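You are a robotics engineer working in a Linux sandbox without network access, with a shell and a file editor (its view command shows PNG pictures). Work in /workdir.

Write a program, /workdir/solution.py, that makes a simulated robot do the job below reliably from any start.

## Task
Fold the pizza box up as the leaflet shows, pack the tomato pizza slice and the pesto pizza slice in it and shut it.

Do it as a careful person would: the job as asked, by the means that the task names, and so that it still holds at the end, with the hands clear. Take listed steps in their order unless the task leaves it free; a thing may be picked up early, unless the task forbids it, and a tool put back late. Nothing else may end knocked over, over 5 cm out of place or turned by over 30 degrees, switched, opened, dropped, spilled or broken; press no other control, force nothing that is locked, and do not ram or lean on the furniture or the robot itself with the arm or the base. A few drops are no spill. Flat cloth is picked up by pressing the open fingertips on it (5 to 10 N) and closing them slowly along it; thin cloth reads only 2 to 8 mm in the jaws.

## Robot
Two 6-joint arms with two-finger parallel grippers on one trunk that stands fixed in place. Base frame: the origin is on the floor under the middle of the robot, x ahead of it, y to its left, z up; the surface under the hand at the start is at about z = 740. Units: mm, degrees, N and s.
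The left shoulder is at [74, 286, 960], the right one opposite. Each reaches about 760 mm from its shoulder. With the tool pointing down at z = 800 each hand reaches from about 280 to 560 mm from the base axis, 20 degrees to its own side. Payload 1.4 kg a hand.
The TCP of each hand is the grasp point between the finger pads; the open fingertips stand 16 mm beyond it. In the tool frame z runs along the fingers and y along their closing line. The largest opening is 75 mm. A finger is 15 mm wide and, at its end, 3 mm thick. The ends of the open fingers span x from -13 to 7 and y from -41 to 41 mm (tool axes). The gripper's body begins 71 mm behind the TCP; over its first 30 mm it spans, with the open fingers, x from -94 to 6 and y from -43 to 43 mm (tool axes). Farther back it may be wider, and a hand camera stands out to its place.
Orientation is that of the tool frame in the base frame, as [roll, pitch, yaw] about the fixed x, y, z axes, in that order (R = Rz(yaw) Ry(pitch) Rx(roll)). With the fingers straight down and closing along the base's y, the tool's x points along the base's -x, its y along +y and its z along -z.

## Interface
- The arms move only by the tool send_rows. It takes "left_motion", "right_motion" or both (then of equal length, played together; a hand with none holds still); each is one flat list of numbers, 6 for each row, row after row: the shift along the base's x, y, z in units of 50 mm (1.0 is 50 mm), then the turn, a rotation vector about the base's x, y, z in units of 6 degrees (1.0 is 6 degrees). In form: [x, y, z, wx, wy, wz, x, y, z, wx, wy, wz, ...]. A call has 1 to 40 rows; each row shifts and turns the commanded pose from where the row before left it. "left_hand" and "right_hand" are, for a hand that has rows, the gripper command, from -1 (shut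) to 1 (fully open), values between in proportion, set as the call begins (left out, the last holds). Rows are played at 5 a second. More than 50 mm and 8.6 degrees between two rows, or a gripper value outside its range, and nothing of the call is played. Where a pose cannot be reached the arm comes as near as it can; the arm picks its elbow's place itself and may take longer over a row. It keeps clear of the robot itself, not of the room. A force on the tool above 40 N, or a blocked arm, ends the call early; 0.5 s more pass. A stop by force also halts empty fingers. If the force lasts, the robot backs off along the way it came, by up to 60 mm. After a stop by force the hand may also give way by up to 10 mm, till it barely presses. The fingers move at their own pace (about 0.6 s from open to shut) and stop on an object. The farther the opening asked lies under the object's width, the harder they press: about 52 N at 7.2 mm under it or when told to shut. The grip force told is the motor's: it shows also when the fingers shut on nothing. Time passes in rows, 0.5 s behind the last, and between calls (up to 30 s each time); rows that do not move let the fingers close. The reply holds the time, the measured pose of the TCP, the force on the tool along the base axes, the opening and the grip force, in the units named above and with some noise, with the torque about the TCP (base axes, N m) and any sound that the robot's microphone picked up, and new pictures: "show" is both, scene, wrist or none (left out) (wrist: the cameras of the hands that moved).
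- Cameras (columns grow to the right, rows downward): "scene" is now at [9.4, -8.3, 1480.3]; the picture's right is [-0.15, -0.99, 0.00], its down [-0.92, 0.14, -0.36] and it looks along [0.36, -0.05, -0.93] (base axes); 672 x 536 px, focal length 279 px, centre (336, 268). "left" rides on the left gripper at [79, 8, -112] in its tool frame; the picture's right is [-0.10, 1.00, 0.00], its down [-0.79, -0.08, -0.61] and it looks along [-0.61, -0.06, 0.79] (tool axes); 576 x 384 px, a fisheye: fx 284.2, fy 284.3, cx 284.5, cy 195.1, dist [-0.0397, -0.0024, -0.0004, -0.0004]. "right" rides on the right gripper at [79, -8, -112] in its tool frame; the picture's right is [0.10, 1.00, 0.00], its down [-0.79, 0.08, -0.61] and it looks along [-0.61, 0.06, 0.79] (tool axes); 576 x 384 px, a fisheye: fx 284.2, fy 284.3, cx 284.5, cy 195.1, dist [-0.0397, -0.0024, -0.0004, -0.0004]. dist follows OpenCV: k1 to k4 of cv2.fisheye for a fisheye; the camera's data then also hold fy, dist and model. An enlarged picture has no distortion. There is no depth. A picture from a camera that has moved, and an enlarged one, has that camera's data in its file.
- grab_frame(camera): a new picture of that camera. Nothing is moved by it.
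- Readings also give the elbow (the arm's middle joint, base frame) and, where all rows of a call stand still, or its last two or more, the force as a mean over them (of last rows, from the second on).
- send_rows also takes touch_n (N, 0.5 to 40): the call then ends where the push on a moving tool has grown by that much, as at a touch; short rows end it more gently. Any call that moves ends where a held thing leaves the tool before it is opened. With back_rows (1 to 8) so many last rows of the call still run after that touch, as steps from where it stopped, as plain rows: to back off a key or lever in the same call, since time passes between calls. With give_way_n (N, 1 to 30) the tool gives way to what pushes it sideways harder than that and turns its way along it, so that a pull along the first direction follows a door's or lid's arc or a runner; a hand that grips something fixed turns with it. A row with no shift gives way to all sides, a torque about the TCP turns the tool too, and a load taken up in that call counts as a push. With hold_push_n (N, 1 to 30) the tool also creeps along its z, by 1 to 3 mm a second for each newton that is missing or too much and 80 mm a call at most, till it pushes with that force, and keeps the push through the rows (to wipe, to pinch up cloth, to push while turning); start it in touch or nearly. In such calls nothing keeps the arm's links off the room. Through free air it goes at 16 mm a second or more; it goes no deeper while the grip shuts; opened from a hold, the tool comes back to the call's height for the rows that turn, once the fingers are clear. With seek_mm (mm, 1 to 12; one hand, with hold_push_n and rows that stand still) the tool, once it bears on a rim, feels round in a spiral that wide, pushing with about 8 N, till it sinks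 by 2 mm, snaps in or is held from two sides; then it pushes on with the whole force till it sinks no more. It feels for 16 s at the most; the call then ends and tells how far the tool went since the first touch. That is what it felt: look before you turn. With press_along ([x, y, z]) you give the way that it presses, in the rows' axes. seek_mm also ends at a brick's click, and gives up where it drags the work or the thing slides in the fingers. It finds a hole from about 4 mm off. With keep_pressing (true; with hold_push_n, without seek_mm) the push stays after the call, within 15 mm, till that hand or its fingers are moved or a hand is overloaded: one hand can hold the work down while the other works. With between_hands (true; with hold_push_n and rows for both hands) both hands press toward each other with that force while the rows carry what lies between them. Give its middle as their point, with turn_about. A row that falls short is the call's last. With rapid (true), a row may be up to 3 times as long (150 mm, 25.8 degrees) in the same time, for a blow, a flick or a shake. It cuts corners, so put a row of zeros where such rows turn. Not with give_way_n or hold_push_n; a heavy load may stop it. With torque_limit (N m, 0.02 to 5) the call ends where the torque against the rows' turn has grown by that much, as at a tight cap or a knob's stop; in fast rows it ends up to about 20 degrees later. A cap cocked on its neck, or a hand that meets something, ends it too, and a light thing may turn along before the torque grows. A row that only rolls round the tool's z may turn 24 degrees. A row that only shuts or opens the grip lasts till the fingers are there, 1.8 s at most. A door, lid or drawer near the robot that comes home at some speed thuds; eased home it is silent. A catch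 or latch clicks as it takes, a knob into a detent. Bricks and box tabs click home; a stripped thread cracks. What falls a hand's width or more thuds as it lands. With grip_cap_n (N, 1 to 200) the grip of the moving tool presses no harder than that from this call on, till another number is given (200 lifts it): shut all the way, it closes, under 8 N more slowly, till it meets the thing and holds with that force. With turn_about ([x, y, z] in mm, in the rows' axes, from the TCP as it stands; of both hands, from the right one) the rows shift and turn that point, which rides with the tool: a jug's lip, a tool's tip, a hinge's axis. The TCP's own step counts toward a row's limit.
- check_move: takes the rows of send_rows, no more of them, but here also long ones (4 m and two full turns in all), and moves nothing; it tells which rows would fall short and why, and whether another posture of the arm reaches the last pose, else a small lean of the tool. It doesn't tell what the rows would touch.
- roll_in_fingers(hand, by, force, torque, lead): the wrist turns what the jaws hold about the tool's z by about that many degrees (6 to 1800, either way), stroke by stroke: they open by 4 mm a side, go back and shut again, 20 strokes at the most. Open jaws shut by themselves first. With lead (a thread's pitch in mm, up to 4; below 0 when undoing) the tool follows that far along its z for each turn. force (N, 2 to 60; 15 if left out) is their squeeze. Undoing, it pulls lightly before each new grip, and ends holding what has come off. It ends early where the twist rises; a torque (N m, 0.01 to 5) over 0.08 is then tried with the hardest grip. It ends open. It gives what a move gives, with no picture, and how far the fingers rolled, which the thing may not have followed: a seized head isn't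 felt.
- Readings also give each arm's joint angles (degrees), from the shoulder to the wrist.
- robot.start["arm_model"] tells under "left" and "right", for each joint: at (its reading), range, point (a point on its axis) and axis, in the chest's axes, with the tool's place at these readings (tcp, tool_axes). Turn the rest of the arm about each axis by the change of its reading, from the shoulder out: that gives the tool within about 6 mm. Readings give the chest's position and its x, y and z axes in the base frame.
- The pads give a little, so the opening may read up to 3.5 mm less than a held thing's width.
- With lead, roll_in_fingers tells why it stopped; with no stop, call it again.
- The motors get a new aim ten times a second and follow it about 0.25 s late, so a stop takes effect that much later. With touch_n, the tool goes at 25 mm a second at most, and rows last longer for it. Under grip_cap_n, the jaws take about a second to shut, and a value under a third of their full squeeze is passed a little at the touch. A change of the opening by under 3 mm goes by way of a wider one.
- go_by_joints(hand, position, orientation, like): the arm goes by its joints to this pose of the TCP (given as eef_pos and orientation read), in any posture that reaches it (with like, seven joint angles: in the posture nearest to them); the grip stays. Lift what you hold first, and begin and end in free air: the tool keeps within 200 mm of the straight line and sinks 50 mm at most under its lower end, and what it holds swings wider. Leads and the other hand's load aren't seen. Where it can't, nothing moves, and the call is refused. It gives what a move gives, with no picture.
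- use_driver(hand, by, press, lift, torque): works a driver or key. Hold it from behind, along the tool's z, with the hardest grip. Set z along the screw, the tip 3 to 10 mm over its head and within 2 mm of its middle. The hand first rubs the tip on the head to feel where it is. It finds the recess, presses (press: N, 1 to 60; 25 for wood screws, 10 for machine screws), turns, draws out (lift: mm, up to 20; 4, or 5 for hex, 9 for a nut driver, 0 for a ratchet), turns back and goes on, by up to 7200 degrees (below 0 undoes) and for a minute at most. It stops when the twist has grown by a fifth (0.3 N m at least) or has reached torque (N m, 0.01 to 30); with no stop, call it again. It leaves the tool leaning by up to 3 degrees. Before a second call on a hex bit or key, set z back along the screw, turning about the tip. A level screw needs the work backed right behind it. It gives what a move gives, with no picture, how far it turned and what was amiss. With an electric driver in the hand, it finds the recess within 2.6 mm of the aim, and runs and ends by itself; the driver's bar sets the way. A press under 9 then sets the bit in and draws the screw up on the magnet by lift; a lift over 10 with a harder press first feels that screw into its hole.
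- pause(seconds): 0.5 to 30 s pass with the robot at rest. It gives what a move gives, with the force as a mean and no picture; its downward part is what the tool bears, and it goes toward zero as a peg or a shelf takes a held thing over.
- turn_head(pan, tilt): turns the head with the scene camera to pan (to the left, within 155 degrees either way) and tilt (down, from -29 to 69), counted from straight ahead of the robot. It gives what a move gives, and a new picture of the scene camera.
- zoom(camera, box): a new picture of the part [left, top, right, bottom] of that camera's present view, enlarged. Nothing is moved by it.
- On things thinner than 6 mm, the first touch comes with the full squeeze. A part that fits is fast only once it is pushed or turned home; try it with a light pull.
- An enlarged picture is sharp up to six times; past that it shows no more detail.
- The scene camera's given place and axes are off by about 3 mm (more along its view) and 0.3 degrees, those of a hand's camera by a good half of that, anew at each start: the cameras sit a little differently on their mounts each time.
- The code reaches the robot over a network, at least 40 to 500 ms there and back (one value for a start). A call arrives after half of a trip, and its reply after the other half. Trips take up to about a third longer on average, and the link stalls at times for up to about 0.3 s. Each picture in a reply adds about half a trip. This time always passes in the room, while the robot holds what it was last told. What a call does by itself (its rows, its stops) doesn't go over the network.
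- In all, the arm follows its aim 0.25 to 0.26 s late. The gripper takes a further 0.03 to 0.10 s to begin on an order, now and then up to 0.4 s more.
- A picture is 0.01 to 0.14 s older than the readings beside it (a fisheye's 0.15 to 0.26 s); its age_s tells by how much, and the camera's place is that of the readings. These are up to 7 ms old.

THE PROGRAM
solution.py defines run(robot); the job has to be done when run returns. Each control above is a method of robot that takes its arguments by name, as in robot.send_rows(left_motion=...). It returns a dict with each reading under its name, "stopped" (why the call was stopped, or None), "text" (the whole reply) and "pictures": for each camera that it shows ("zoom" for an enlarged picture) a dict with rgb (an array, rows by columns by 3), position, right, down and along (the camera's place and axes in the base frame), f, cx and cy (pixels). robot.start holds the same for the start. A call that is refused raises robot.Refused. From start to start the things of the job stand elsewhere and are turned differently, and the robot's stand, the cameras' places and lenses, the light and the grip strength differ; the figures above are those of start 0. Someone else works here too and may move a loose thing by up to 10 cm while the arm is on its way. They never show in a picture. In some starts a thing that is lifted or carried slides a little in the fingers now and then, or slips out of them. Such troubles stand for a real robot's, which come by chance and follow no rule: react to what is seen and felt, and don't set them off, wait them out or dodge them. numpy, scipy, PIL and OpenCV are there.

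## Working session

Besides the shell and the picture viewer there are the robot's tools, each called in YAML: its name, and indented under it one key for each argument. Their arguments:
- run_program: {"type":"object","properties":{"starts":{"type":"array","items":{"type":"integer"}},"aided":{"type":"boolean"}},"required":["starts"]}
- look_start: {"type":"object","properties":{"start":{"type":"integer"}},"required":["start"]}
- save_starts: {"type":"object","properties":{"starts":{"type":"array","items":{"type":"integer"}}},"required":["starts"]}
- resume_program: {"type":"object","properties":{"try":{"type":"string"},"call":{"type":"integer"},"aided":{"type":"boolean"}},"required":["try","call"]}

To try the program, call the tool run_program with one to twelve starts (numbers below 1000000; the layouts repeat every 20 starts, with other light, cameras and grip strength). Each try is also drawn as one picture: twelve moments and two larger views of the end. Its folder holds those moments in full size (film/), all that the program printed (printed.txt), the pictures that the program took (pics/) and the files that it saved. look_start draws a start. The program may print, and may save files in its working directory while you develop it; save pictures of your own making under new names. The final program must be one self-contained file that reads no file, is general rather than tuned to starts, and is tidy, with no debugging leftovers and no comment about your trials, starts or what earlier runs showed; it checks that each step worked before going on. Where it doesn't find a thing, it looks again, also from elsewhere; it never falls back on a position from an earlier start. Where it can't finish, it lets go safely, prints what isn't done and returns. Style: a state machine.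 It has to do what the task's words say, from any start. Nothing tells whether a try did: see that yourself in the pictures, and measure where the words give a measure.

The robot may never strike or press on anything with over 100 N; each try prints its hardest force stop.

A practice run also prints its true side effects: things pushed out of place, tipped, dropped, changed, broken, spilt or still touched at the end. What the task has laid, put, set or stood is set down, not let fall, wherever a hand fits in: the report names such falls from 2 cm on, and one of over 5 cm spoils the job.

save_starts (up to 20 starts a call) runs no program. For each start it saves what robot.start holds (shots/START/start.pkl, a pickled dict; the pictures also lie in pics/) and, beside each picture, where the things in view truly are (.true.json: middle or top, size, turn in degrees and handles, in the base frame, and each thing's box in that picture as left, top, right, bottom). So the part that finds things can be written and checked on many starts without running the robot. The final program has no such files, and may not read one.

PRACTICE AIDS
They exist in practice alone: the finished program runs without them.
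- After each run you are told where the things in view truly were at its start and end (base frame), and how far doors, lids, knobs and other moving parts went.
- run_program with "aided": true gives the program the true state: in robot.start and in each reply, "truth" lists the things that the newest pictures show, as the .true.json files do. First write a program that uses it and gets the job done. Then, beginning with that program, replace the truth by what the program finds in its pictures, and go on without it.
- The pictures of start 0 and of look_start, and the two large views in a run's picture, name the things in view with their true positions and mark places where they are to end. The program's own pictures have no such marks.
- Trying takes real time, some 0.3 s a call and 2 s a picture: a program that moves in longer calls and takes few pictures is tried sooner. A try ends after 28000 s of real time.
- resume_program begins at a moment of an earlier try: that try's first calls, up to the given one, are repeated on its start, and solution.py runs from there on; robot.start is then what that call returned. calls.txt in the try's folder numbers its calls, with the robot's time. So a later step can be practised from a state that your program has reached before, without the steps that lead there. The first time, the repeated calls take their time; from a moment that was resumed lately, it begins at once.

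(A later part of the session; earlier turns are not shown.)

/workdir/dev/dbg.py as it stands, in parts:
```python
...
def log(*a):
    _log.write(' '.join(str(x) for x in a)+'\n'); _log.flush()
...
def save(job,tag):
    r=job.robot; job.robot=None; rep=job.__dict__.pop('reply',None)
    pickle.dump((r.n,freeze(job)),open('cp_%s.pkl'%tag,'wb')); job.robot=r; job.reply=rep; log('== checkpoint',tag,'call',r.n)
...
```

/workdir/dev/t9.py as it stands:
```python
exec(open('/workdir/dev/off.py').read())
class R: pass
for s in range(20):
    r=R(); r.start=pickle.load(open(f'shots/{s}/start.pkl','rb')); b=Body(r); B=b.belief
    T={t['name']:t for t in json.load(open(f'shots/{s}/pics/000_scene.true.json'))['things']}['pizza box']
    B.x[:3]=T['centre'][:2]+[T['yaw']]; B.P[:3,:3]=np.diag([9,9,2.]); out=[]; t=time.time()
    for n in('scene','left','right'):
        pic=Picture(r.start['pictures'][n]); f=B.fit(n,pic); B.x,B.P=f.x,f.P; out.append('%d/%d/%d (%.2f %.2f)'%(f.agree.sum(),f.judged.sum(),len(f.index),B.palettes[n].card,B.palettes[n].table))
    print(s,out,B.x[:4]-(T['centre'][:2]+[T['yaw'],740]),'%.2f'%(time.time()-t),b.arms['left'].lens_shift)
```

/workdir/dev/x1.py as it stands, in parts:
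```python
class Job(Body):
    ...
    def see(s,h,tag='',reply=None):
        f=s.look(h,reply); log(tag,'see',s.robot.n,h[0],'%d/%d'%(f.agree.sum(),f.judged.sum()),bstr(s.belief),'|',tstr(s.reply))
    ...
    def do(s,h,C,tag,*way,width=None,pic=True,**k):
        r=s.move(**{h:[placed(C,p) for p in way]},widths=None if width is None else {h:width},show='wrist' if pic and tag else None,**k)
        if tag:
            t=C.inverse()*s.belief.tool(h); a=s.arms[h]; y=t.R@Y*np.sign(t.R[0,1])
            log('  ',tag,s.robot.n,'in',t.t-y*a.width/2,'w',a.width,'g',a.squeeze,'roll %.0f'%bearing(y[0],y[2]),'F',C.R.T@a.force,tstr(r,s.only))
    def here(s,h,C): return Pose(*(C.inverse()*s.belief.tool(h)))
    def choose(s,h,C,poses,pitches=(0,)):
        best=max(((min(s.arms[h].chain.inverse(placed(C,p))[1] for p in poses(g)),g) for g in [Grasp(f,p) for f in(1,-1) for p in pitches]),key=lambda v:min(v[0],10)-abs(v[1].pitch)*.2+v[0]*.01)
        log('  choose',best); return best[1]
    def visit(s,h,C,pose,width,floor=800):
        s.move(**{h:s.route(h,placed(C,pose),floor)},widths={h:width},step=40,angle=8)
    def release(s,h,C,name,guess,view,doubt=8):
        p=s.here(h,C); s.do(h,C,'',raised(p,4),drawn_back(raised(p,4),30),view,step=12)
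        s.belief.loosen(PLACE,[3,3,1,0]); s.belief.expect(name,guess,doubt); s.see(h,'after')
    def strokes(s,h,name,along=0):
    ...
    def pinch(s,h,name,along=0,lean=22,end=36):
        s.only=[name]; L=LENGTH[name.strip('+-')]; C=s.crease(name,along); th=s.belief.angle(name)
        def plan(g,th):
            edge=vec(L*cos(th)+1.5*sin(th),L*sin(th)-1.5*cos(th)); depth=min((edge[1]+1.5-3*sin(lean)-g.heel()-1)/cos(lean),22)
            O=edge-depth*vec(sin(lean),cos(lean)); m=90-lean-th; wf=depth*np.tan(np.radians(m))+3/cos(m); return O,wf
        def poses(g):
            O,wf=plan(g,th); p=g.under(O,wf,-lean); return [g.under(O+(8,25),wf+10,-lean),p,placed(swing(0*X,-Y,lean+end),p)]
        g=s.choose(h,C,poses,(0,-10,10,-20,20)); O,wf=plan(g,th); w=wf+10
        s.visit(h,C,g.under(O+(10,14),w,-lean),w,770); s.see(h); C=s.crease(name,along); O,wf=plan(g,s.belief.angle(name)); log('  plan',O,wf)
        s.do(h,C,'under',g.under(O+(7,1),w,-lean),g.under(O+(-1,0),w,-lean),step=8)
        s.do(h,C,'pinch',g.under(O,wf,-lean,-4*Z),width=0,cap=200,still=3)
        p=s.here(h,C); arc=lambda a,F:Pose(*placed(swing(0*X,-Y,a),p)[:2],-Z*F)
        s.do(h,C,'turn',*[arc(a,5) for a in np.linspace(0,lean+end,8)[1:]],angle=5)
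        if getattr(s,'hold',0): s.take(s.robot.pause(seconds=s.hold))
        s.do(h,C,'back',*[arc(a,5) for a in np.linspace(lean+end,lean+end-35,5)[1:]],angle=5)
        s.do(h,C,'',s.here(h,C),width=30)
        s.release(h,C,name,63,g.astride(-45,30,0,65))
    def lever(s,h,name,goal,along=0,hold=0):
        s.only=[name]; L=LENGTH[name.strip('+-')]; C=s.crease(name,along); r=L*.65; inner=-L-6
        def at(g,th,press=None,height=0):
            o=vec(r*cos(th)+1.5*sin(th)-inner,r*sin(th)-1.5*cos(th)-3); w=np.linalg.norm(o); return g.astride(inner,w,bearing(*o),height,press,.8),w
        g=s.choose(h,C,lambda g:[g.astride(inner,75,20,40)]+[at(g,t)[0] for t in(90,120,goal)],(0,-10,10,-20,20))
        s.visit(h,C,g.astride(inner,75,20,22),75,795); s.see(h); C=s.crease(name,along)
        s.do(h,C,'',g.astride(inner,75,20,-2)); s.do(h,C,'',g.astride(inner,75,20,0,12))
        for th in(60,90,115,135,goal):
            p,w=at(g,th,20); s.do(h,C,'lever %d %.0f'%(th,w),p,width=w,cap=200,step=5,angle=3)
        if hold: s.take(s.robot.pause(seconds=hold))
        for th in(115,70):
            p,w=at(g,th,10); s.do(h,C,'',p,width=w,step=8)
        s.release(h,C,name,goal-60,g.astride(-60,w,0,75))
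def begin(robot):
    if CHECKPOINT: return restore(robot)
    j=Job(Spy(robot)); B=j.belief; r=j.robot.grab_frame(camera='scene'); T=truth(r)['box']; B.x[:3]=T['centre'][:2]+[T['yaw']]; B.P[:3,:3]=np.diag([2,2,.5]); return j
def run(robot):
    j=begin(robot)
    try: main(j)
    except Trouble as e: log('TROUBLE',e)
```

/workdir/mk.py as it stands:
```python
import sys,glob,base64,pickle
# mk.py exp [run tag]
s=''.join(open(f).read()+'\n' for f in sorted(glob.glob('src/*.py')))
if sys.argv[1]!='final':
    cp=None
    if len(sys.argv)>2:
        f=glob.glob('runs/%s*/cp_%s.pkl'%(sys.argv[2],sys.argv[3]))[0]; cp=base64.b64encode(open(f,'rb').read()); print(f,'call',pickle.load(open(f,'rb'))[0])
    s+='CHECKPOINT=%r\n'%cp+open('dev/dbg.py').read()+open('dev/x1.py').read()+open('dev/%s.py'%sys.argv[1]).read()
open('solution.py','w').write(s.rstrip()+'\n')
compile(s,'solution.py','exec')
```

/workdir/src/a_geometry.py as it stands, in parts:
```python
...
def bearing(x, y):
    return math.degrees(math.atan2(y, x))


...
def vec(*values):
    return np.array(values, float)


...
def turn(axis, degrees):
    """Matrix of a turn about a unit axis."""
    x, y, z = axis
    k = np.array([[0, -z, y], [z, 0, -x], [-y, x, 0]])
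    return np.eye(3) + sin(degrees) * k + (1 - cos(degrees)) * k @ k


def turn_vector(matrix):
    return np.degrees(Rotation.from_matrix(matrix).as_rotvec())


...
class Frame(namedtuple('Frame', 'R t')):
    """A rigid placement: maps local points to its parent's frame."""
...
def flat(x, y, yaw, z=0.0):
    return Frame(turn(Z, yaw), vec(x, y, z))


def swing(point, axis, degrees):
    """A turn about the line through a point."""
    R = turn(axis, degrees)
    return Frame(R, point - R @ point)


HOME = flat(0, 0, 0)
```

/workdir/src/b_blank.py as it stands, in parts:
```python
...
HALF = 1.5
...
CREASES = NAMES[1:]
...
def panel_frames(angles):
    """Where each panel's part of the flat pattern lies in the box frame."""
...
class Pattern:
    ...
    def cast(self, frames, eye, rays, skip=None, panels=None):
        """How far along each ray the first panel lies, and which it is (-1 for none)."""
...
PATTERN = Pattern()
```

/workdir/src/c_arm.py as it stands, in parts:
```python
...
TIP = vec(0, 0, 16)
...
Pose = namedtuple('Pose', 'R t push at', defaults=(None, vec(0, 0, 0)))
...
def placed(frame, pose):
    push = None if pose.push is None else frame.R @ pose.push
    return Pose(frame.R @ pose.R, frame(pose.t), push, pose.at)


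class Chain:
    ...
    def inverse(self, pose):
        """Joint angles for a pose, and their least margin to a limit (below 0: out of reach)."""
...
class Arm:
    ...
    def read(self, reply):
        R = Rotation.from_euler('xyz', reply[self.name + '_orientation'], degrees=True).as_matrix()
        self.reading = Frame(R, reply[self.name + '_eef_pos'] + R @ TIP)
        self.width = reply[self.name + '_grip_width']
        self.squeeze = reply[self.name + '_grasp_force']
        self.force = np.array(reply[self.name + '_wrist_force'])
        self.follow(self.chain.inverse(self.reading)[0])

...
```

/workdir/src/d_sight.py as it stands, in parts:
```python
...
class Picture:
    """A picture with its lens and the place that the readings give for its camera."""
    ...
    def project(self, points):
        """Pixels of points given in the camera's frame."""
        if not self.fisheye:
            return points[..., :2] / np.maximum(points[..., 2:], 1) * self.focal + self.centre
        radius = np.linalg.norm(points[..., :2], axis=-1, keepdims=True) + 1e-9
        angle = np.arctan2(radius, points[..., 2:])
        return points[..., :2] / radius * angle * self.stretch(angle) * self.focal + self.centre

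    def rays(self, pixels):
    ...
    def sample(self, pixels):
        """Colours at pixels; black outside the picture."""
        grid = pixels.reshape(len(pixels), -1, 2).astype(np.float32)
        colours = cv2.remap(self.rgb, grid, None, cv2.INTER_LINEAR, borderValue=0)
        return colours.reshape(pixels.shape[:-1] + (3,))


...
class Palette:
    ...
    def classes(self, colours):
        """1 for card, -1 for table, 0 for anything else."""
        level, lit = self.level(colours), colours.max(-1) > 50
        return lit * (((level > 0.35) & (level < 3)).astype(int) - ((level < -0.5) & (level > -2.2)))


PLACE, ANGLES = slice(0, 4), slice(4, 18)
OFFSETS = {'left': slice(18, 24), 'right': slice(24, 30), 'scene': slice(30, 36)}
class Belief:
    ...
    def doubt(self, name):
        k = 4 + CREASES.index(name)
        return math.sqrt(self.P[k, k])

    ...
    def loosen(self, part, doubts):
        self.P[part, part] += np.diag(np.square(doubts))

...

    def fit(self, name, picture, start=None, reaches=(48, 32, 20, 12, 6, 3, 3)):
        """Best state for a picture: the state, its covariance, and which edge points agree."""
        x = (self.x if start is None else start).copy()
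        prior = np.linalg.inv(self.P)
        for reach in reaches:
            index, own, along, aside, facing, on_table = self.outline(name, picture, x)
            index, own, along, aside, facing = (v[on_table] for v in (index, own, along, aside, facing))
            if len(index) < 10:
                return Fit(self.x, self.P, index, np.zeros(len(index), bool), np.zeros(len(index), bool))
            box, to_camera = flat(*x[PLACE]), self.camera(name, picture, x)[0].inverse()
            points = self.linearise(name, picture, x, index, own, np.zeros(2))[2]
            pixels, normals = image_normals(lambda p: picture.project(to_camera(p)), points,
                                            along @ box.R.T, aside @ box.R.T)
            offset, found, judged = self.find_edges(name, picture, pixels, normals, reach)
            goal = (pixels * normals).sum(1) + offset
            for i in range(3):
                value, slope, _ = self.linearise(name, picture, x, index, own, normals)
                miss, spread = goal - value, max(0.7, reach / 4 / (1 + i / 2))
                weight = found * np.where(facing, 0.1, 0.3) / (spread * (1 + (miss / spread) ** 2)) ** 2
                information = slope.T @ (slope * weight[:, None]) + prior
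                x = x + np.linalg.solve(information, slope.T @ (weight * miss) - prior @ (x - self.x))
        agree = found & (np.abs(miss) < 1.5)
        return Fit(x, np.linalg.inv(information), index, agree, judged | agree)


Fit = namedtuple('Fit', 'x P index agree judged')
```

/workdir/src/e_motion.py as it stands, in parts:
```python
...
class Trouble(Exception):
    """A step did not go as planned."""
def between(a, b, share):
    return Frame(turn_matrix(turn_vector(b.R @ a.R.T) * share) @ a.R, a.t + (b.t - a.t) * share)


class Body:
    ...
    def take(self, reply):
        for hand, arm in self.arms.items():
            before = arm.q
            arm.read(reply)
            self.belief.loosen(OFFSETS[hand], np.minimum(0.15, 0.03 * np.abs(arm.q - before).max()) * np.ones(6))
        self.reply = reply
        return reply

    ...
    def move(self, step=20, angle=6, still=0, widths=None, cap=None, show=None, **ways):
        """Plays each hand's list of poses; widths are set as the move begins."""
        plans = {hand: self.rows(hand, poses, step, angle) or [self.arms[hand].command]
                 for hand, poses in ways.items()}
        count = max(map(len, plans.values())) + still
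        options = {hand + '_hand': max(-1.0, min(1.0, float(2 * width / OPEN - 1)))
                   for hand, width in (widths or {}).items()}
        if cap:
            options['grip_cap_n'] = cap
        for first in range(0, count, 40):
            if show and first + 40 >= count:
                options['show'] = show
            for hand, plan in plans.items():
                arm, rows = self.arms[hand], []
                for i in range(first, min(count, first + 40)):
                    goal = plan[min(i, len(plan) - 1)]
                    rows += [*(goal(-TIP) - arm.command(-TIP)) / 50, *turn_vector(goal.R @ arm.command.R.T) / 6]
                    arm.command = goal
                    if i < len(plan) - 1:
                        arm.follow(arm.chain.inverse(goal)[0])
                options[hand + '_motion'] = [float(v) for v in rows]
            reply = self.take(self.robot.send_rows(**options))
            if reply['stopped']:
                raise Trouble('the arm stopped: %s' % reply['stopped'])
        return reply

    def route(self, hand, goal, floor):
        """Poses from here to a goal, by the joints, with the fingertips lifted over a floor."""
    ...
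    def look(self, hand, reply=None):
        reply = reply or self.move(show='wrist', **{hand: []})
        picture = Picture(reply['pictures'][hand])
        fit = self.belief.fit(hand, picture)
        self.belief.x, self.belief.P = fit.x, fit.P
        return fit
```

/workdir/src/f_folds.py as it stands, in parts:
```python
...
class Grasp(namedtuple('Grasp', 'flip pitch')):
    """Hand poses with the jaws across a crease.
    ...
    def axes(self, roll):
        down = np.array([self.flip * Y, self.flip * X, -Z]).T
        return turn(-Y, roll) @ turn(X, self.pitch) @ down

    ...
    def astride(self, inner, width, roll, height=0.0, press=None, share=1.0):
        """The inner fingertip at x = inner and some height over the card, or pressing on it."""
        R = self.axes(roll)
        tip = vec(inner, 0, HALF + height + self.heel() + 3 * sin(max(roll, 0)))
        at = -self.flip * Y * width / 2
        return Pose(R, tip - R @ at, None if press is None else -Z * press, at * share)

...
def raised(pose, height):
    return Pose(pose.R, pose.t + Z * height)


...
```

```bash
cd /workdir; python3 - <<'EOF'
s=open('src/d_sight.py').read()
s=s.replace('''

Fit = namedtuple('Fit', 'x P index agree judged')
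''','''
    def search(self, name, picture, radius, turns):
        """The state with the box moved to where its silhouette best matches the picture."""
        cell, x = 2.5, self.x.copy()
        camera, box = self.camera(name, picture, x)[0], self.box

        def grid(half):
            steps = np.arange(-round(half / cell), round(half / cell) + 1) * cell
            return np.stack([*np.meshgrid(steps, steps + 70), np.full((len(steps),) * 2, HALF)], -1)

        seen = camera.inverse()(box(grid(300 + radius)))
        kind = self.palettes[name].classes(picture.sample(picture.project(seen))) * (seen[..., 2] > 20)
        kind, points, eye = kind.astype(np.float32), grid(300), box.inverse()(camera.t)
        which = PATTERN.cast(panel_frames(x[ANGLES]), eye, points.reshape(-1, 3) - eye)[1]
        shape = (which >= 0).reshape(points.shape[:2]).astype(np.float32)
        band = np.ones((11, 11), np.uint8)
        template = 2 * shape - 0.8 * cv2.erode(shape, band) - cv2.dilate(shape, band)
        middle, best = (len(shape) - 1) / 2, (-np.inf,)
        for yaw in turns:
            spin = cv2.getRotationMatrix2D((middle, middle), -float(yaw), 1)
            turned = cv2.warpAffine(template, spin, template.shape)
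            score = (3 * cv2.matchTemplate(kind, turned, cv2.TM_CCORR)
                     - cv2.matchTemplate(np.abs(kind), np.abs(turned), cv2.TM_CCORR))
            _, peak, _, where = cv2.minMaxLoc(score)
            best = max(best, (peak, yaw, (np.array(where) - (len(score) - 1) / 2) * cell))
        moved = box * flat(*best[2], 0) * swing(70 * Y, Z, best[1])
        x[:3] = *moved.t[:2], x[2] + best[1]
        return x

    def mismatch(self, name, picture, x):
        """How many sampled pixels show card where the state has table, or the reverse."""
        pixels = np.stack(np.meshgrid(*(np.arange(2, size - 2, 4.0) for size in picture.size)), -1).reshape(-1, 2)
        kind = self.palettes[name].classes(picture.sample(pixels[None])[0])
        camera = flat(*x[PLACE]).inverse() * self.camera(name, picture, x)[0]
        which = PATTERN.cast(panel_frames(x[ANGLES]), camera.t, picture.rays(pixels[kind != 0]) @ camera.R.T)[1]
        return int(((which >= 0) != (kind[kind != 0] > 0)).sum())

    def update(self, name, picture):
        """Takes in a picture. Returns the fit, or None if the box is not recognised in it."""
        fit = self.fit(name, picture)
        if not fit.good():
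            start, known = self.search(name, picture, 130, range(-36, 37, 3)), self.P.copy()
            fit = self.fit(name, picture, start, NEAR)
            if not fit.good() or (fit.x - self.x) @ np.linalg.solve(self.P, fit.x - self.x) > 40:
                self.loosen(PLACE, [60, 60, 20, 0])
                fit = self.fit(name, picture, start, NEAR)
            self.P = known
        for crease in CREASES:
            k = 4 + CREASES.index(crease)
            if self.doubt(crease) > 15 and fit.good(0.4):
                starts = [np.where(np.arange(len(fit.x)) == k, angle, fit.x) for angle in range(0, 121, 10)]
                start = min(starts, key=lambda x: self.mismatch(name, picture, x))
                fit = min(fit, self.fit(name, picture, start, NEAR), key=lambda f: self.mismatch(name, picture, f.x))
        if not fit.good():
            return None
        self.x, self.P = fit.x, fit.P
        return fit
''')
s=s.replace('''PLACE, ANGLES =''','''class Fit(namedtuple('Fit', 'x P index agree judged')):
    def good(self, share=0.6):
        return self.agree.sum() >= max(30, share * self.judged.sum())


FAR, NEAR = (36, 22, 12, 6, 3, 3), (14, 8, 4, 3)
PLACE, ANGLES =''')
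s=s.replace("reaches=(48, 32, 20, 12, 6, 3, 3)","reaches=FAR")
s=s.replace("best = max(best, (peak, yaw, (np.array(where) - (len(score) - 1) / 2) * cell))","best = max(best, (peak, yaw, where))").replace("flat(*best[2], 0)","flat(*(np.array(best[2]) - (len(score) - 1) / 2) * cell, 0)")
open('src/d_sight.py','w').write(s)
s=open('src/e_motion.py').read()
s=s.replace('''        picture = Picture(reply['pictures'][hand])
        fit = self.belief.fit(hand, picture)
        self.belief.x, self.belief.P = fit.x, fit.P
        return fit
''','''        self.picture = Picture(reply['pictures'][hand])
        fit = self.belief.update(hand, self.picture)
        if fit is None:
            raise Trouble('the %s camera does not show the box as expected' % hand)
        return fit
''')
s=s.replace('''% reply['stopped'])
''','''% reply['stopped'])
            if 'out of reach' in reply['text']:
                raise Trouble('the arm fell short of a pose')
''')
open('src/e_motion.py','w').write(s)
s=open('dev/dbg.py').read()
s=s.replace("rep=job.__dict__.pop('reply',None)","rep=job.__dict__.pop('reply',None); job.__dict__.pop('picture',None)")
open('dev/dbg.py','w').write(s)
s=open('dev/t9.py').read()
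s=s.replace("f=B.fit(n,pic); B.x,B.P=f.x,f.P; out.append(","f=B.update(n,pic); out.append('none' if f is None else ")
s=s.replace("B.x[:3]=T['centre'][:2]+[T['yaw']]; B.P[:3,:3]=np.diag([9,9,2.]); out=[]; t=time.time()","B.x[:3]=(400,100,0); out=[]; t=time.time(); B.x=B.search('scene',Picture(r.start['pictures']['scene']),300,range(-180,180,4)); B.P[:3,:3]=np.diag([100,100,16.])")
open('dev/t9.py','w').write(s)
EOF
python3 dev/t9.py | cut -c1-130
python3 - <<'EOF'
s=open('/workdir/dev/x1.py').read()
s=s.replace('''        for th in(60,90,115,135,goal):
            p,w=at(g,th,20); s.do(h,C,'lever %d %.0f'%(th,w),p,width=w,cap=200,step=5,angle=3)
''','''        ths=np.linspace(20,goal,200); ws=np.array([at(g,t)[1] for t in ths]); n=int((72-ws[-1])/3.4)
        for i,w in enumerate(np.linspace(72,ws[-1],n+1)):
            th=np.interp(-w,-ws,ths); roll=max(20,bearing(*(at(g,th)[0].R@Y*g.flip)[[0,2]])) if th<120 else bearing(*(at(g,th)[0].R@Y*g.flip)[[0,2]])
            s.do(h,C,'lever %d %.0f'%(th,w) if (n-i)%3==0 else '',g.astride(inner,w,roll,0,20,.8),width=w,cap=200)
''').replace('''        for th in(115,70):
            p,w=at(g,th,10); s.do(h,C,'',p,width=w,step=8)
        s.release(h,C,name,goal-60,g.astride(-60,w,0,75))''','''        p=s.here(h,C); s.do(h,C,'',Pose(p.R,p.t+Z*6+X*4),Pose(p.R,p.t+Z*20+X*16),width=w+16,step=6); s.do(h,C,'',s.here(h,C),width=60)
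        s.release(h,C,name,goal-60,g.astride(-60,60,0,75),20)''')
open('/workdir/dev/x1.py','w').write(s)
EOF
cat > dev/y1.py <<'EOF'
def probe(j):
    h='left'; a=j.arms[h]
    for name,R in(('cam to robot',Grasp(1,0).axes(0)),):
      for yaw in(0,90,-90):
        for z in(750,800,850):
          R=turn(Z,yaw)@np.diag([-1.,1,-1]); goal=Frame(R,vec(330,120,z)); c=a.command
          rows=[*(goal(-TIP)-c(-TIP))/50,*turn_vector(goal.R@c.R.T)/6]+[-.1,0,0,0,0,0]*39
          log(yaw,z,j.robot.check_move(left_motion=[float(v) for v in rows])['text'][:330])
def main(j):
    probe(j)
    j.lever('left','side+',140); j.lever('left','side+',140,hold=30); j.lever('left','side+',160); save(j,'b')
EOF
python3 mk.py y1 026 a
```

```text
0 ['175/221/368 (0.17 -0.08)', '216/251/260 (0.18 -0.09)', '192/235/278 (0.16 -0.10)'] [ 0.1 -0.1 -0.7  0.2] 1.26 [-0.9 -1.1  0.4]
1 ['272/313/363 (0.25 -0.01)', '283/306/364 (0.19 -0.08)', '237/280/285 (0.17 -0.08)'] [-5.1 -0.1  0.2 -0.3] 1.21 [-0.4 -0.  -1.2]
2 ['297/343/365 (0.16 -0.11)', '226/261/280 (0.19 -0.08)', '228/293/345 (0.16 -0.10)'] [ 3.2  2.  -0.1  0.3] 1.22 [-2.8 -1.7  0.6]
3 ['175/201/367 (0.20 -0.09)', '222/257/286 (0.13 -0.17)', '123/147/152 (0.20 -0.06)'] [32.9 31.4 -6.8 -0.1] 1.66 [ 1.  -0.6 -3.1]
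4 ['267/301/365 (0.13 -0.13)', '293/334/361 (0.11 -0.16)', '195/218/224 (0.15 -0.09)'] [ 4.7 -1.9 -0.5  0.1] 1.30 [ 2.1 -0.8 -0.9]
5 ['203/243/365 (0.16 -0.09)', '202/241/246 (0.15 -0.13)', '217/257/320 (0.19 -0.08)'] [-0.2 -1.8  0.9  0. ] 1.34 [ 1.7  0.1 -1.7]
6 ['317/362/366 (0.17 -0.11)', '265/305/317 (0.20 -0.09)', '131/152/160 (0.18 -0.08)'] [ 1.2  2.9 -0.4 -0.3] 1.60 [-0.7  1.7  1.4]
7 ['228/256/367 (0.18 -0.07)', '152/209/242 (0.21 -0.08)', '243/282/307 (0.20 -0.07)'] [ 2.2 -0.3 -0.2 -0.1] 1.66 [-0.8  2.1 -0.2]
8 ['173/216/367 (0.15 -0.13)', '199/235/237 (0.17 -0.11)', '63/67/73 (0.13 -0.13)'] [ 2.4  0.5 -0.5  0.2] 1.24 [-0.1  1.5 -3. ]
9 ['201/242/366 (0.11 -0.15)', '216/246/246 (0.13 -0.15)', '209/258/330 (0.22 -0.04)'] [ 1.  -3.4  0.6  0. ] 1.32 [-1.6  1.  -0.2]
10 ['253/293/365 (0.16 -0.13)', '254/286/292 (0.18 -0.11)', '279/315/318 (0.11 -0.17)'] [-1.9 -0.   0.2 -0.6] 1.21 [-0.3 -0.8 -0.8
11 ['192/233/366 (0.24 -0.02)', '217/250/257 (0.18 -0.10)', '194/232/246 (0.14 -0.11)'] [-10.5  -2.7   0.2  -0.8] 1.28 [ 0.6  1.8 
12 ['260/305/365 (0.23 -0.06)', '269/308/363 (0.21 -0.07)', '198/226/233 (0.15 -0.10)'] [-4.6  1.5  0.4 -0.2] 1.59 [ 2.4 -2.5 -1.2
13 ['314/359/365 (0.17 -0.12)', '297/335/360 (0.17 -0.13)', '161/202/209 (0.19 -0.07)'] [11.7 37.6 -5.1 -0.3] 1.63 [ 0.5  0.8 -1.7
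14 ['278/324/365 (0.16 -0.12)', '297/329/367 (0.22 -0.07)', '131/144/150 (0.13 -0.12)'] [-1.3 -2.6 -0.   0.1] 1.31 [1.6 0.6 0.1]
15 ['280/328/365 (0.13 -0.16)', '325/360/367 (0.14 -0.16)', '160/198/200 (0.11 -0.14)'] [-2.7 -1.8  0.4  0. ] 1.35 [ 0.3 -2.2 -0.8
16 ['267/309/365 (0.22 -0.04)', '281/318/364 (0.20 -0.06)', '150/177/181 (0.17 -0.08)'] [ 3.6 -0.5 -0.7 -0.2] 1.26 [-1.8  0.   1.9
17 ['288/334/365 (0.17 -0.10)', '298/335/366 (0.17 -0.10)', '167/192/195 (0.16 -0.09)'] [ 0.1 -0.5 -0.2 -0. ] 1.30 [ 0.8  0.1 -2.7
18 ['314/360/365 (0.15 -0.13)', '264/299/357 (0.20 -0.08)', '269/304/355 (0.13 -0.15)'] [-2.1  1.4  0.3 -0. ] 1.28 [-1.5 -1.4  0. 
19 ['262/306/365 (0.16 -0.12)', '263/303/339 (0.16 -0.13)', '238/319/334 (0.13 -0.13)'] [-0.7  2.3 -0.7 -0.5] 1.29 [ 2.   1.1 -0. 
runs/026_start6/cp_a.pkl call 32
```

resume_program:
  try: "026_start6"
  call: 32
  aided: true

```text
start 6: the program ran to its end; ended at 197 s after 76 calls; force stops 0; side effects: none; picture: runs/027_start6/film.png
truly, at the start (base frame, mm): pizza box middle [356.0, 120.0, 741.0], turned 1.0 degrees; tomato pizza slice middle [458.0, -245.0, 763.0], turned -113.0 degrees; pizza box inside top [356.0, 122.0, 743.0], turned 1.0 degrees; pesto pizza slice middle [547.0, -290.0, 763.0], turned -120.0 degrees; pizza box lid flap middle [352.0, 421.0, 741.0], turned to 0.0 degrees (shut 90.0, open 0.0); pizza box lid middle [353.0, 326.0, 741.0], turned to 0.0 degrees (shut 90.0, open 0.0); pizza box right lid wing middle [444.0, 330.0, 741.0], turned to 0.0 degrees (shut 90.0, open 0.0); pizza box left lid wing middle [262.0, 327.0, 741.0], turned to 0.0 degrees (shut 90.0, open 0.0); slim beaker middle [400.0, -790.0, 796.0], turned -90.0 degrees; pizza box back wall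 middle [354.0, 226.0, 741.0], turned to -0.0 degrees (shut 90.0, open 0.0); pizza box right back ear middle [454.0, 226.0, 741.0], turned to 0.0 degrees (shut 90.0, open 0.0); beaker ring middle [256.0, -839.0, 748.0], turned -82.0 degrees; pizza box left back ear middle [255.0, 223.0, 741.0], turned to 0.0 degrees (shut 90.0, open 0.0); spacer tube middle [430.0, -900.0, 790.0], turned -90.0 degrees; leaflet middle [656.0, 231.0, 873.0], turned -80.0 degrees; serving board middle [502.0, -267.0, 746.0], turned -116.0 degrees
truly, at the end (base frame, mm): pizza box middle [313.0, 118.0, 741.0], turned -5.0 degrees; tomato pizza slice middle [458.0, -245.0, 763.0], turned -113.0 degrees; pizza box inside top [313.0, 120.0, 743.0], turned -5.0 degrees; pesto pizza slice middle [547.0, -290.0, 763.0], turned -120.0 degrees; pizza box right side middle [400.0, 110.0, 759.0], turned to 71.3 degrees (shut 90.0, open 0.0); pizza box right front ear middle [390.0, 5.0, 759.0], turned to -0.6 degrees (shut 90.0, open 0.0); pizza box right back ear middle [410.0, 214.0, 759.0], turned to 0.0 degrees (shut 90.0, open 0.0); pizza box front wall middle [303.0, 14.0, 742.0], turned to 0.6 degrees (shut 90.0, open 0.0); pizza box back wall middle [323.0, 223.0, 741.0], turned to -0.0 degrees (shut 90.0, open 0.0); pizza box wall top middle [301.0, -8.0, 742.0], turned to -0.0 degrees (shut 90.0, open 0.0); pizza box inner wall middle [299.0, -30.0, 742.0], turned to -0.0 degrees (shut 90.0, open 0.0); pizza box left side middle [214.0, 128.0, 742.0], turned to 0.1 degrees (shut 90.0, open 0.0); pizza box left front ear middle [204.0, 22.0, 742.0], turned to 0.1 degrees (shut 90.0, open 0.0); pizza box left back ear middle [224.0, 232.0, 742.0], turned to 0.4 degrees (shut 90.0,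 open 0.0); pizza box right lid wing middle [424.0, 317.0, 742.0], turned to 0.1 degrees (shut 90.0, open 0.0); pizza box lid middle [333.0, 323.0, 741.0], turned to 0.0 degrees (shut 90.0, open 0.0)
truly, parts that move: pizza box lid flap turns from 90 (shut) to 0 (open) degrees: 0 at the start, 0 to 0 on the way, 0 at the end; pizza box lid turns from 90 (shut) to 0 (open) degrees: 0 at the start, -0.3 to 0 on the way, 0 at the end; pizza box right lid wing turns from 90 (shut) to 0 (open) degrees: 0 at the start, 0 to 0.1 on the way, 0.1 at the end; pizza box left lid wing turns from 90 (shut) to 0 (open) degrees: 0 at the start, 0 to 0 on the way, 0 at the end; pizza box back wall turns from 90 (shut) to 0 (open) degrees: -0 at the start, -0 to 0.3 on the way, -0 at the end; pizza box right back ear turns from 90 (shut) to 0 (open) degrees: 0 at the start, 0 to 0.2 on the way, 0 at the end; pizza box left back ear turns from 90 (shut) to 0 (open) degrees: 0 at the start, 0 to 0.4 on the way, 0.4 at the end; pizza box right side turns from 90 (shut) to 0 (open) degrees: 0 at the start, 0 to 131 on the way, 71.3 at the end
```

```bash
cd /workdir; ./L
```

```text
0 750 left hand would fall short: row 34, 35, 36, 37, 38, 39, 40 (row 34: the arm would meet the robot's body; short by 6.0 mm and 0.0 degrees; no clear posture reaches the last pose from here)
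0 800 left hand would fall short: row 34, 35, 36, 37, 38, 39, 40 (row 34: the arm would meet the robot's body; short by 6.0 mm and 0.0 degrees; no clear posture reaches the last pose from here)
0 850 left hand would fall short: row 34, 35, 36, 37, 38, 39, 40 (row 34: the arm would meet the robot's body; short by 6.0 mm and 0.0 degrees; no clear posture reaches the last pose from here)
90 750 left hand would fall short: row 6, 7, 8, 9, 10, 11, 12, 13, 14, 15, 16, 17, 18, 19, 20, 21, 22, 23, 24, 25, 26, 27, 28, 29, 30, 31, 32, 33, 34, 35, 36, 37, 38, 39, 40 (row 6: joint 6 at its end (1 is at the shoulder); short by 6.0 mm and 0.0 degrees; no clear posture reaches the last pose from here)
90 800 left hand would fall short: row 6, 7, 8, 9, 10, 11, 12, 13, 14, 15, 16, 17, 18, 19, 20, 21, 22, 23, 24, 25, 26, 27, 28, 29, 30, 31, 32, 33, 34, 35, 36, 37, 38, 39, 40 (row 6: joint 6 at its end (1 is at the shoulder); short by 6.0 mm and 0.0 degrees; no clear posture reaches the last pose from here)
90 850 left hand would fall short: row 6, 7, 8, 9, 10, 11, 12, 13, 14, 15, 16, 17, 18, 19, 20, 21, 22, 23, 24, 25, 26, 27, 28, 29, 30, 31, 32, 33, 34, 35, 36, 37, 38, 39, 40 (row 6: joint 6 at its end (1 is at the shoulder); short by 6.0 mm and 0.0 degrees; no clear posture reaches the last pose from here)
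-90 750 left hand would fall short: row 27, 28, 29, 30, 31, 32, 33, 34, 35, 36, 37, 38, 39, 40 (row 27: the arm would meet the robot's body; short by 7.0 mm and 0.0 degrees; no clear posture reaches the last pose from here)
-90 800 left hand would fall short: row 28, 29, 30, 31, 32, 33, 34, 35, 36, 37, 38, 39, 40 (row 28: the arm would meet the robot's body; short by 5.0 mm and 0.0 degrees; no clear posture reaches the last pose from here)
-90 850 left hand would fall short: row 31, 32, 33, 34, 35, 36, 37, 38, 39, 40 (row 31: the arm would meet the robot's body; short by 4.0 mm and 0.0 degrees; no clear posture reaches the last pose from here)
  choose (np.float64(52.80131431361153), Grasp(flip=1, pitch=0))
 see 44 l 130/150 B(359,112,0.2) side+=64 | T(356,114,0,0,0) side+=62
   lever 20 72 47 in [-49.2  -0.2  -2.9] w 71.0 g 0.0 roll 18 F [ 1.7 -0.8 19.3] T(357,113,0,0,0) side+=62
   lever 47 61 50 in [-44.8  -0.2  -2.4] w 61.9 g 0.2 roll 19 F [-1.3  0.3 17.5] T(355,113,0,0,0) side+=65
   lever 85 50 53 in [-40.8  -0.4  -2.2] w 49.7 g 0.0 roll 23 F [ 2.5 -0.2 18. ] T(352,113,0,-1,0) side+=79
   lever 113 39 56 in [-41.    0.7  -2.9] w 39.0 g 0.1 roll 28 F [ 1.7  0.2 17. ] T(352,113,0,-1,0) side+=98
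   lever 140 29 59 in [-38.   -0.1  -0.9] w 28.7 g 0.0 roll 29 F [ 2.2  0.7 14.9] T(352,113,0,-1,0) side+=113
after see 63 l 156/190 B(349,113,-1.1) side+=67 | T(340,115,1,-2,0) side+=62
  choose (np.float64(50.39631713986728), Grasp(flip=1, pitch=0))
 see 65 l 136/152 B(347,114,-1.2) side+=66 | T(340,115,1,-2,0) side+=62
   lever 20 72 68 in [-49.7   0.6  -2.9] w 74.1 g 0.1 roll 19 F [ 1.8  0.5 19.2] T(340,115,0,-2,0) side+=62
   lever 47 61 71 in [-44.2   0.6  -1.8] w 60.7 g 0.0 roll 19 F [ 0.8  0.6 19.5] T(339,115,0,-2,0) side+=68
   lever 85 50 74 in [-40.7   0.8  -2.3] w 49.5 g 0.0 roll 23 F [ 1.  -0.4 19.6] T(337,115,0,-2,0) side+=80
   lever 113 39 77 in [-39.8   1.8  -2.6] w 39.5 g 0.1 roll 28 F [ 1.7 -0.8 17.8] T(337,115,0,-2,0) side+=97
   lever 140 29 80 in [-37.3   1.2  -0.7] w 27.8 g 0.0 roll 29 F [ 3.9 -0.9 13.5] T(337,115,0,-2,0) side+=114
after see 85 l 149/185 B(340,115,-2.3) side+=72 | T(327,117,0,-4,0) side+=64
  choose (np.float64(48.00533669575725), Grasp(flip=1, pitch=0))
 see 87 l 94/155 B(338,116,-2.5) side+=70 | T(327,117,0,-4,0) side+=64
   lever 25 65 92 in [-45.6   0.4  -1.5] w 64.7 g 0.3 roll 19 F [ 0.4 -0.4 18.5] T(328,116,0,-4,0) side+=64
   lever 74 54 95 in [-42.   -0.2  -1.9] w 54.0 g 0.0 roll 20 F [ 1.3  0.6 19.3] T(327,117,0,-4,0) side+=78
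   lever 104 43 98 in [-42.7   0.9  -2.2] w 42.1 g 0.0 roll 27 F [ 1.4  0.2 19.5] T(328,117,0,-4,0) side+=101
   lever 130 32 101 in [-39.9   0.1  -1.2] w 32.1 g 0.0 roll 29 F [ 2.3 -1.3 17.3] T(326,117,0,-4,0) side+=112
   lever 160 22 104 in [-37.1  -2.1  -0.3] w 22.2 g 3.2 roll 20 F [ 0.7  0.9 14.4] T(326,117,0,-4,0) side+=131
after see 108 l 142/182 B(332,117,-3.7) side+=80 | T(313,118,0,-5,0) side+=71
== checkpoint b call 108
```

```bash
cd /workdir; python3 - <<'EOF'
s=open('/workdir/dev/x1.py').read()
s=s.replace("s.belief.loosen(PLACE,[3,3,1,0])","s.belief.loosen(PLACE,[10,10,3,0])")
s=s.replace("if getattr(s,'hold',0): s.take(s.robot.pause(seconds=s.hold))","for i in range(getattr(s,'hold',0)): s.take(s.robot.pause(seconds=30))")
s=s.replace('''def begin(robot):''','''    def drag(s,h,x,y,yaw,spot=(0,30),press=8):
        s.only=None; C=s.belief.box*flat(*spot,0,HALF); D=flat(x,y,yaw,s.belief.x[3])*flat(*spot,0,HALF); C=C*flat(0,0,90); D=D*flat(0,0,90)
        g=s.choose(h,C,lambda g:[g.astride(-37.5,75,0,50),placed(C.inverse()*D,g.astride(-37.5,75,0))])
        s.visit(h,C,g.astride(-37.5,75,0,50),75); s.see(h); C=s.belief.box*flat(*spot,90,HALF)
        s.do(h,C,'',g.astride(-37.5,75,0,-1)); p=g.astride(-37.5,75,0,0,press,0); s.do(h,C,'',p)
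        s.do(h,HOME,'',*[placed(between(C,D,f),p) for f in np.linspace(0,1,6)[1:]],step=8,angle=2)
        s.belief.x[:3]=x,y,yaw; s.belief.loosen(PLACE,[10,10,3,0]); p=s.here(h,D); s.do(h,D,'',raised(p,4),raised(p,55)); s.see(h,'dragged')
def begin(robot):''')
open('/workdir/dev/x1.py','w').write(s)
s=open('/workdir/src/e_motion.py').read()
s=s.replace("np.minimum(0.15, 0.03 * np.abs(arm.q - before).max()) * np.ones(6))","np.minimum(0.08, 0.02 * np.abs(arm.q - before).max()) * vec(1, 1, 1, 2, 2, 2))")
open('/workdir/src/e_motion.py','w').write(s)
EOF
cat > dev/y1.py <<'EOF'
def main(j):
    j.strokes('left','side+'); j.hold=1; j.pinch('left','side+')
    j.drag('left',385,110,0); save(j,'a')
    j.strokes('left','side-'); j.hold=5; j.pinch('left','side-'); save(j,'b')
    j.take(j.robot.pause(seconds=30)); j.take(j.robot.pause(seconds=30)); j.see('left')
EOF
python3 mk.py y1
```

```text
(no output)
```

run_program:
  starts: [6]
  aided: true

```text
start 6: the program ran to its end; ended at 108 s after 42 calls; force stops 0; side effects: none; picture: runs/028_start6/film.png
truly, at the start (base frame, mm): pizza box middle [356.0, 120.0, 741.0], turned 1.0 degrees; tomato pizza slice middle [458.0, -245.0, 763.0], turned -113.0 degrees; pizza box inside top [356.0, 122.0, 743.0], turned 1.0 degrees; pesto pizza slice middle [547.0, -290.0, 763.0], turned -120.0 degrees; pizza box lid flap middle [352.0, 421.0, 741.0], turned to 0.0 degrees (shut 90.0, open 0.0); pizza box lid middle [353.0, 326.0, 741.0], turned to 0.0 degrees (shut 90.0, open 0.0); pizza box right lid wing middle [444.0, 330.0, 741.0], turned to 0.0 degrees (shut 90.0, open 0.0); pizza box left lid wing middle [262.0, 327.0, 741.0], turned to 0.0 degrees (shut 90.0, open 0.0); slim beaker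 middle [400.0, -790.0, 796.0], turned -90.0 degrees; pizza box back wall middle [354.0, 226.0, 741.0], turned to -0.0 degrees (shut 90.0, open 0.0); pizza box right back ear middle [454.0, 226.0, 741.0], turned to 0.0 degrees (shut 90.0, open 0.0); beaker ring middle [256.0, -839.0, 748.0], turned -82.0 degrees; pizza box left back ear middle [255.0, 223.0, 741.0], turned to 0.0 degrees (shut 90.0, open 0.0); spacer tube middle [430.0, -900.0, 790.0], turned -90.0 degrees; leaflet middle [656.0, 231.0, 873.0], turned -80.0 degrees; serving board middle [502.0, -267.0, 746.0], turned -116.0 degrees
truly, at the end (base frame, mm): pizza box middle [363.0, 113.0, 741.0], turned 1.0 degrees; tomato pizza slice middle [458.0, -245.0, 763.0], turned -113.0 degrees; pizza box inside top [363.0, 114.0, 743.0], turned 1.0 degrees; pesto pizza slice middle [547.0, -290.0, 763.0], turned -120.0 degrees; pizza box left side middle [263.0, 112.0, 742.0], turned to 0.0 degrees (shut 90.0, open 0.0); pizza box left back ear middle [262.0, 216.0, 742.0], turned to 0.1 degrees (shut 90.0, open 0.0); pizza box left front ear middle [264.0, 6.0, 742.0], turned to 0.0 degrees (shut 90.0, open 0.0); pizza box back wall middle [362.0, 218.0, 742.0], turned to 0.0 degrees (shut 90.0, open 0.0); pizza box front wall middle [364.0, 7.0, 742.0], turned to 0.1 degrees (shut 90.0, open 0.0); pizza box wall top middle [364.0, -15.0, 742.0], turned to -0.0 degrees (shut 90.0, open 0.0); pizza box right side middle [450.0, 113.0, 759.0], turned to 72.7 degrees (shut 90.0, open 0.0); pizza box inner wall middle [364.0, -36.0, 742.0], turned to -0.0 degrees (shut 90.0, open 0.0); pizza box right back ear middle [449.0, 218.0, 759.0], turned to 0.1 degrees (shut 90.0, open 0.0); pizza box right front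 ear middle [451.0, 7.0, 759.0], turned to 0.0 degrees (shut 90.0, open 0.0); pizza box left lid wing middle [270.0, 320.0, 742.0], turned to -0.0 degrees (shut 90.0, open 0.0); pizza box lid middle [361.0, 318.0, 742.0], turned to -0.0 degrees (shut 90.0, open 0.0)
truly, parts that move: pizza box lid flap turns from 90 (shut) to 0 (open) degrees: 0 at the start, 0 to 0 on the way, 0 at the end; pizza box lid turns from 90 (shut) to 0 (open) degrees: 0 at the start, -0.2 to 0 on the way, -0 at the end; pizza box right lid wing turns from 90 (shut) to 0 (open) degrees: 0 at the start, 0 to 0.1 on the way, 0.1 at the end; pizza box left lid wing turns from 90 (shut) to 0 (open) degrees: 0 at the start, 0 to 0 on the way, -0 at the end; pizza box back wall turns from 90 (shut) to 0 (open) degrees: -0 at the start, -0 to 0.2 on the way, 0 at the end; pizza box right back ear turns from 90 (shut) to 0 (open) degrees: 0 at the start, 0 to 0.1 on the way, 0.1 at the end; pizza box left back ear turns from 90 (shut) to 0 (open) degrees: 0 at the start, 0 to 0.1 on the way, 0.1 at the end; pizza box right side turns from 90 (shut) to 0 (open) degrees: 0 at the start, 0 to 122.7 on the way, 72.7 at the end
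```

```bash
cd /workdir; ./L
```

```text
  NOTE 1 taken
  choose (28.496578358171114, Grasp(flip=1, pitch=0))
 see 3 l 154/187 B(357,120,0.8)  | T(356,120,0,1,0) 
 see 5 l 102/138 B(358,120,0.9)  | T(356,120,0,1,0) 
   shut 8 in [-28.5   1.2  -1.1] w 64.7 g 10.7 roll -2 F [ 2.   0.3 13.5] T(358,120,0,1,0) 
   roll 10 in [-30.1   1.2  -0.6] w 62.5 g 14.2 roll 13 F [ 2.8 -0.1 20.9] T(358,120,0,1,0) side+=30
after see 13 l 146/172 B(356,117,0.7) side+=7 | T(356,121,1,1,0) side+=9
 see 15 l 120/137 B(356,117,0.7) side+=7 | T(356,121,1,1,0) side+=9
   shut 18 in [-1.8  1.7 -2.6] w 36.1 g 13.5 roll -2 F [ 1.5 -0.4 16.5] T(356,121,0,1,0) side+=9
   roll 19 in [-1.4  2.4 -0.8] w 33.5 g 15.9 roll 31 F [ 2.2 -0.8 13. ] T(356,121,0,1,0) side+=43
after see 22 l 143/176 B(356,118,1.0) side+=16 | T(356,121,0,1,0) side+=17
  choose (np.float64(14.016737946015667), Grasp(flip=-1, pitch=-20))
 see 25 l 201/213 B(359,116,0.9) side+=20 | T(356,121,0,1,0) side+=17
  plan [31.5  2.7] 14.46205771569471
   under 26 in [ 8.7 -0.1 10.7] w 23.4 g 0.2 roll -22 F [2.8 0.5 0. ] T(355,121,0,1,0) side+=17
   pinch 27 in [11.5 -1.7 18.5] w 3.7 g 54.9 roll -25 F [-1.7  0.2  8.6] T(349,120,0,1,0) side+=48
   turn 28 in [-8.6 -5.1 26.2] w 2.0 g 55.0 roll 33 F [-2.1  0.7  7.9] T(363,115,0,1,0) side+=122
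   back 30 in [ 8.7 -8.9 30.3] w 2.0 g 54.9 roll -1 F [-0.2  1.5  6. ] T(367,113,0,1,0) side+=89
after see 33 l 166/172 B(366,108,0.1) side+=72 | T(363,113,1,1,0) side+=73
  choose (np.float64(42.594434588572994), Grasp(flip=1, pitch=0))
 see 35 l 178/207 B(367,111,0.6) side+=76 | T(363,113,1,1,0) side+=73
dragged see 40 l 187/219 B(364,112,0.3) side+=75 | T(363,113,0,1,0) side+=73
== checkpoint a call 40
  choose (np.float64(23.87966233232902), Grasp(flip=-1, pitch=0))
TROUBLE the left camera does not show the box as expected
```

```bash
cd /workdir; python3 - <<'EOF'
s=open('/workdir/dev/x1.py').read()
s=s.replace("    except Trouble as e: log('TROUBLE',e)","""    except Trouble as e:
        log('TROUBLE',e,j.robot.n); pic=j.__dict__.get('picture'); save(j,'fail')
        if pic is not None: pickle.dump(pic.data,open('failpic.pkl','wb'))""")
open('/workdir/dev/x1.py','w').write(s)
EOF
cat > dev/y1.py <<'EOF'
def main(j):
    h='left'; j.only=['zz']
    for roll,pitch,press in((0,0,12),(15,0,12),(0,20,12),(0,0,4)):
        C=j.belief.box*flat(0,30,90,HALF); g=Grasp(1,pitch); w=75
        j.do(h,C,'',g.astride(-37.5,w,roll,20),width=w); j.do(h,C,'',g.astride(-37.5,w,roll,-1)); p=g.astride(-37.5,w,roll,0,press,1 if roll else 0); j.do(h,C,'press %d %d %d'%(roll,pitch,press),p)
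        for d in((0,-25),(25,-25),(25,0),(0,0)):
            j.do(h,C,'drag %s'%(d,),placed(flat(*d,0),p),step=6)
        j.do(h,C,'',raised(j.here(h,C),4),raised(j.here(h,C),50)); j.belief.loosen(PLACE,[10,10,3,0]); j.see(h)
    j.strokes('left','side-')
EOF
python3 mk.py y1 028 a; cp runs/028_start6/pics/$(ls runs/028_start6/pics | grep left.png | tail -1) /tmp/a.png
```

```text
runs/028_start6/cp_a.pkl call 40
```

resume_program:
  try: "028_start6"
  call: 40
  aided: true

```text
start 6: the program ran to its end; ended at 163 s after 38 calls; force stops 0; side effects: none; picture: runs/029_start6/film.png
truly, at the start (base frame, mm): pizza box middle [356.0, 120.0, 741.0], turned 1.0 degrees; tomato pizza slice middle [458.0, -245.0, 763.0], turned -113.0 degrees; pizza box inside top [356.0, 122.0, 743.0], turned 1.0 degrees; pesto pizza slice middle [547.0, -290.0, 763.0], turned -120.0 degrees; pizza box lid flap middle [352.0, 421.0, 741.0], turned to 0.0 degrees (shut 90.0, open 0.0); pizza box lid middle [353.0, 326.0, 741.0], turned to 0.0 degrees (shut 90.0, open 0.0); pizza box right lid wing middle [444.0, 330.0, 741.0], turned to 0.0 degrees (shut 90.0, open 0.0); pizza box left lid wing middle [262.0, 327.0, 741.0], turned to 0.0 degrees (shut 90.0, open 0.0); slim beaker middle [400.0, -790.0, 796.0], turned -90.0 degrees; pizza box back wall middle [354.0, 226.0, 741.0], turned to -0.0 degrees (shut 90.0, open 0.0); pizza box right back ear middle [454.0, 226.0, 741.0], turned to 0.0 degrees (shut 90.0, open 0.0); beaker ring middle [256.0, -839.0, 748.0], turned -82.0 degrees; pizza box left back ear middle [255.0, 223.0, 741.0], turned to 0.0 degrees (shut 90.0, open 0.0); spacer tube middle [430.0, -900.0, 790.0], turned -90.0 degrees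; leaflet middle [656.0, 231.0, 873.0], turned -80.0 degrees; serving board middle [502.0, -267.0, 746.0], turned -116.0 degrees
truly, at the end (base frame, mm): pizza box middle [385.0, 144.0, 742.0], turned 2.0 degrees; tomato pizza slice middle [458.0, -245.0, 763.0], turned -113.0 degrees; pizza box inside top [385.0, 145.0, 743.0], turned 2.0 degrees; pesto pizza slice middle [547.0, -290.0, 763.0], turned -120.0 degrees; pizza box left side middle [285.0, 139.0, 742.0], turned to 0.2 degrees (shut 90.0, open 0.0); pizza box left back ear middle [281.0, 244.0, 742.0], turned to 0.2 degrees (shut 90.0, open 0.0); pizza box left front ear middle [290.0, 33.0, 742.0], turned to 0.0 degrees (shut 90.0, open 0.0); pizza box back wall middle [381.0, 249.0, 742.0], turned to -0.0 degrees (shut 90.0, open 0.0); pizza box front wall middle [390.0, 38.0, 742.0], turned to 0.5 degrees (shut 90.0, open 0.0); pizza box wall top middle [391.0, 17.0, 742.0], turned to -0.0 degrees (shut 90.0, open 0.0); pizza box inner wall middle [392.0, -5.0, 742.0], turned to -0.0 degrees (shut 90.0, open 0.0); pizza box right side middle [476.0, 148.0, 757.0], turned to 58.6 degrees (shut 90.0, open 0.0); pizza box right back ear middle [472.0, 252.0, 757.0], turned to 0.1 degrees (shut 90.0, open 0.0); pizza box left lid wing middle [285.0, 347.0, 742.0], turned to 0.0 degrees (shut 90.0, open 0.0); pizza box right front ear middle [481.0, 42.0, 757.0], turned to 0.0 degrees (shut 90.0, open 0.0); pizza box lid middle [376.0, 349.0, 741.0], turned to 0.0 degrees (shut 90.0, open 0.0)
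truly, parts that move: pizza box lid flap turns from 90 (shut) to 0 (open) degrees: 0 at the start, 0 to 0 on the way, 0 at the end; pizza box lid turns from 90 (shut) to 0 (open) degrees: 0 at the start, -0.2 to 0 on the way, 0 at the end; pizza box right lid wing turns from 90 (shut) to 0 (open) degrees: 0 at the start, 0 to 0.1 on the way, 0.1 at the end; pizza box left lid wing turns from 90 (shut) to 0 (open) degrees: 0 at the start, 0 to 0 on the way, 0 at the end; pizza box back wall turns from 90 (shut) to 0 (open) degrees: -0 at the start, -0 to 0.2 on the way, -0 at the end; pizza box right back ear turns from 90 (shut) to 0 (open) degrees: 0 at the start, 0 to 0.1 on the way, 0.1 at the end; pizza box left back ear turns from 90 (shut) to 0 (open) degrees: 0 at the start, 0 to 0.2 on the way, 0.2 at the end; pizza box right side turns from 90 (shut) to 0 (open) degrees: 0 at the start, 0 to 122.7 on the way, 58.6 at the end
```

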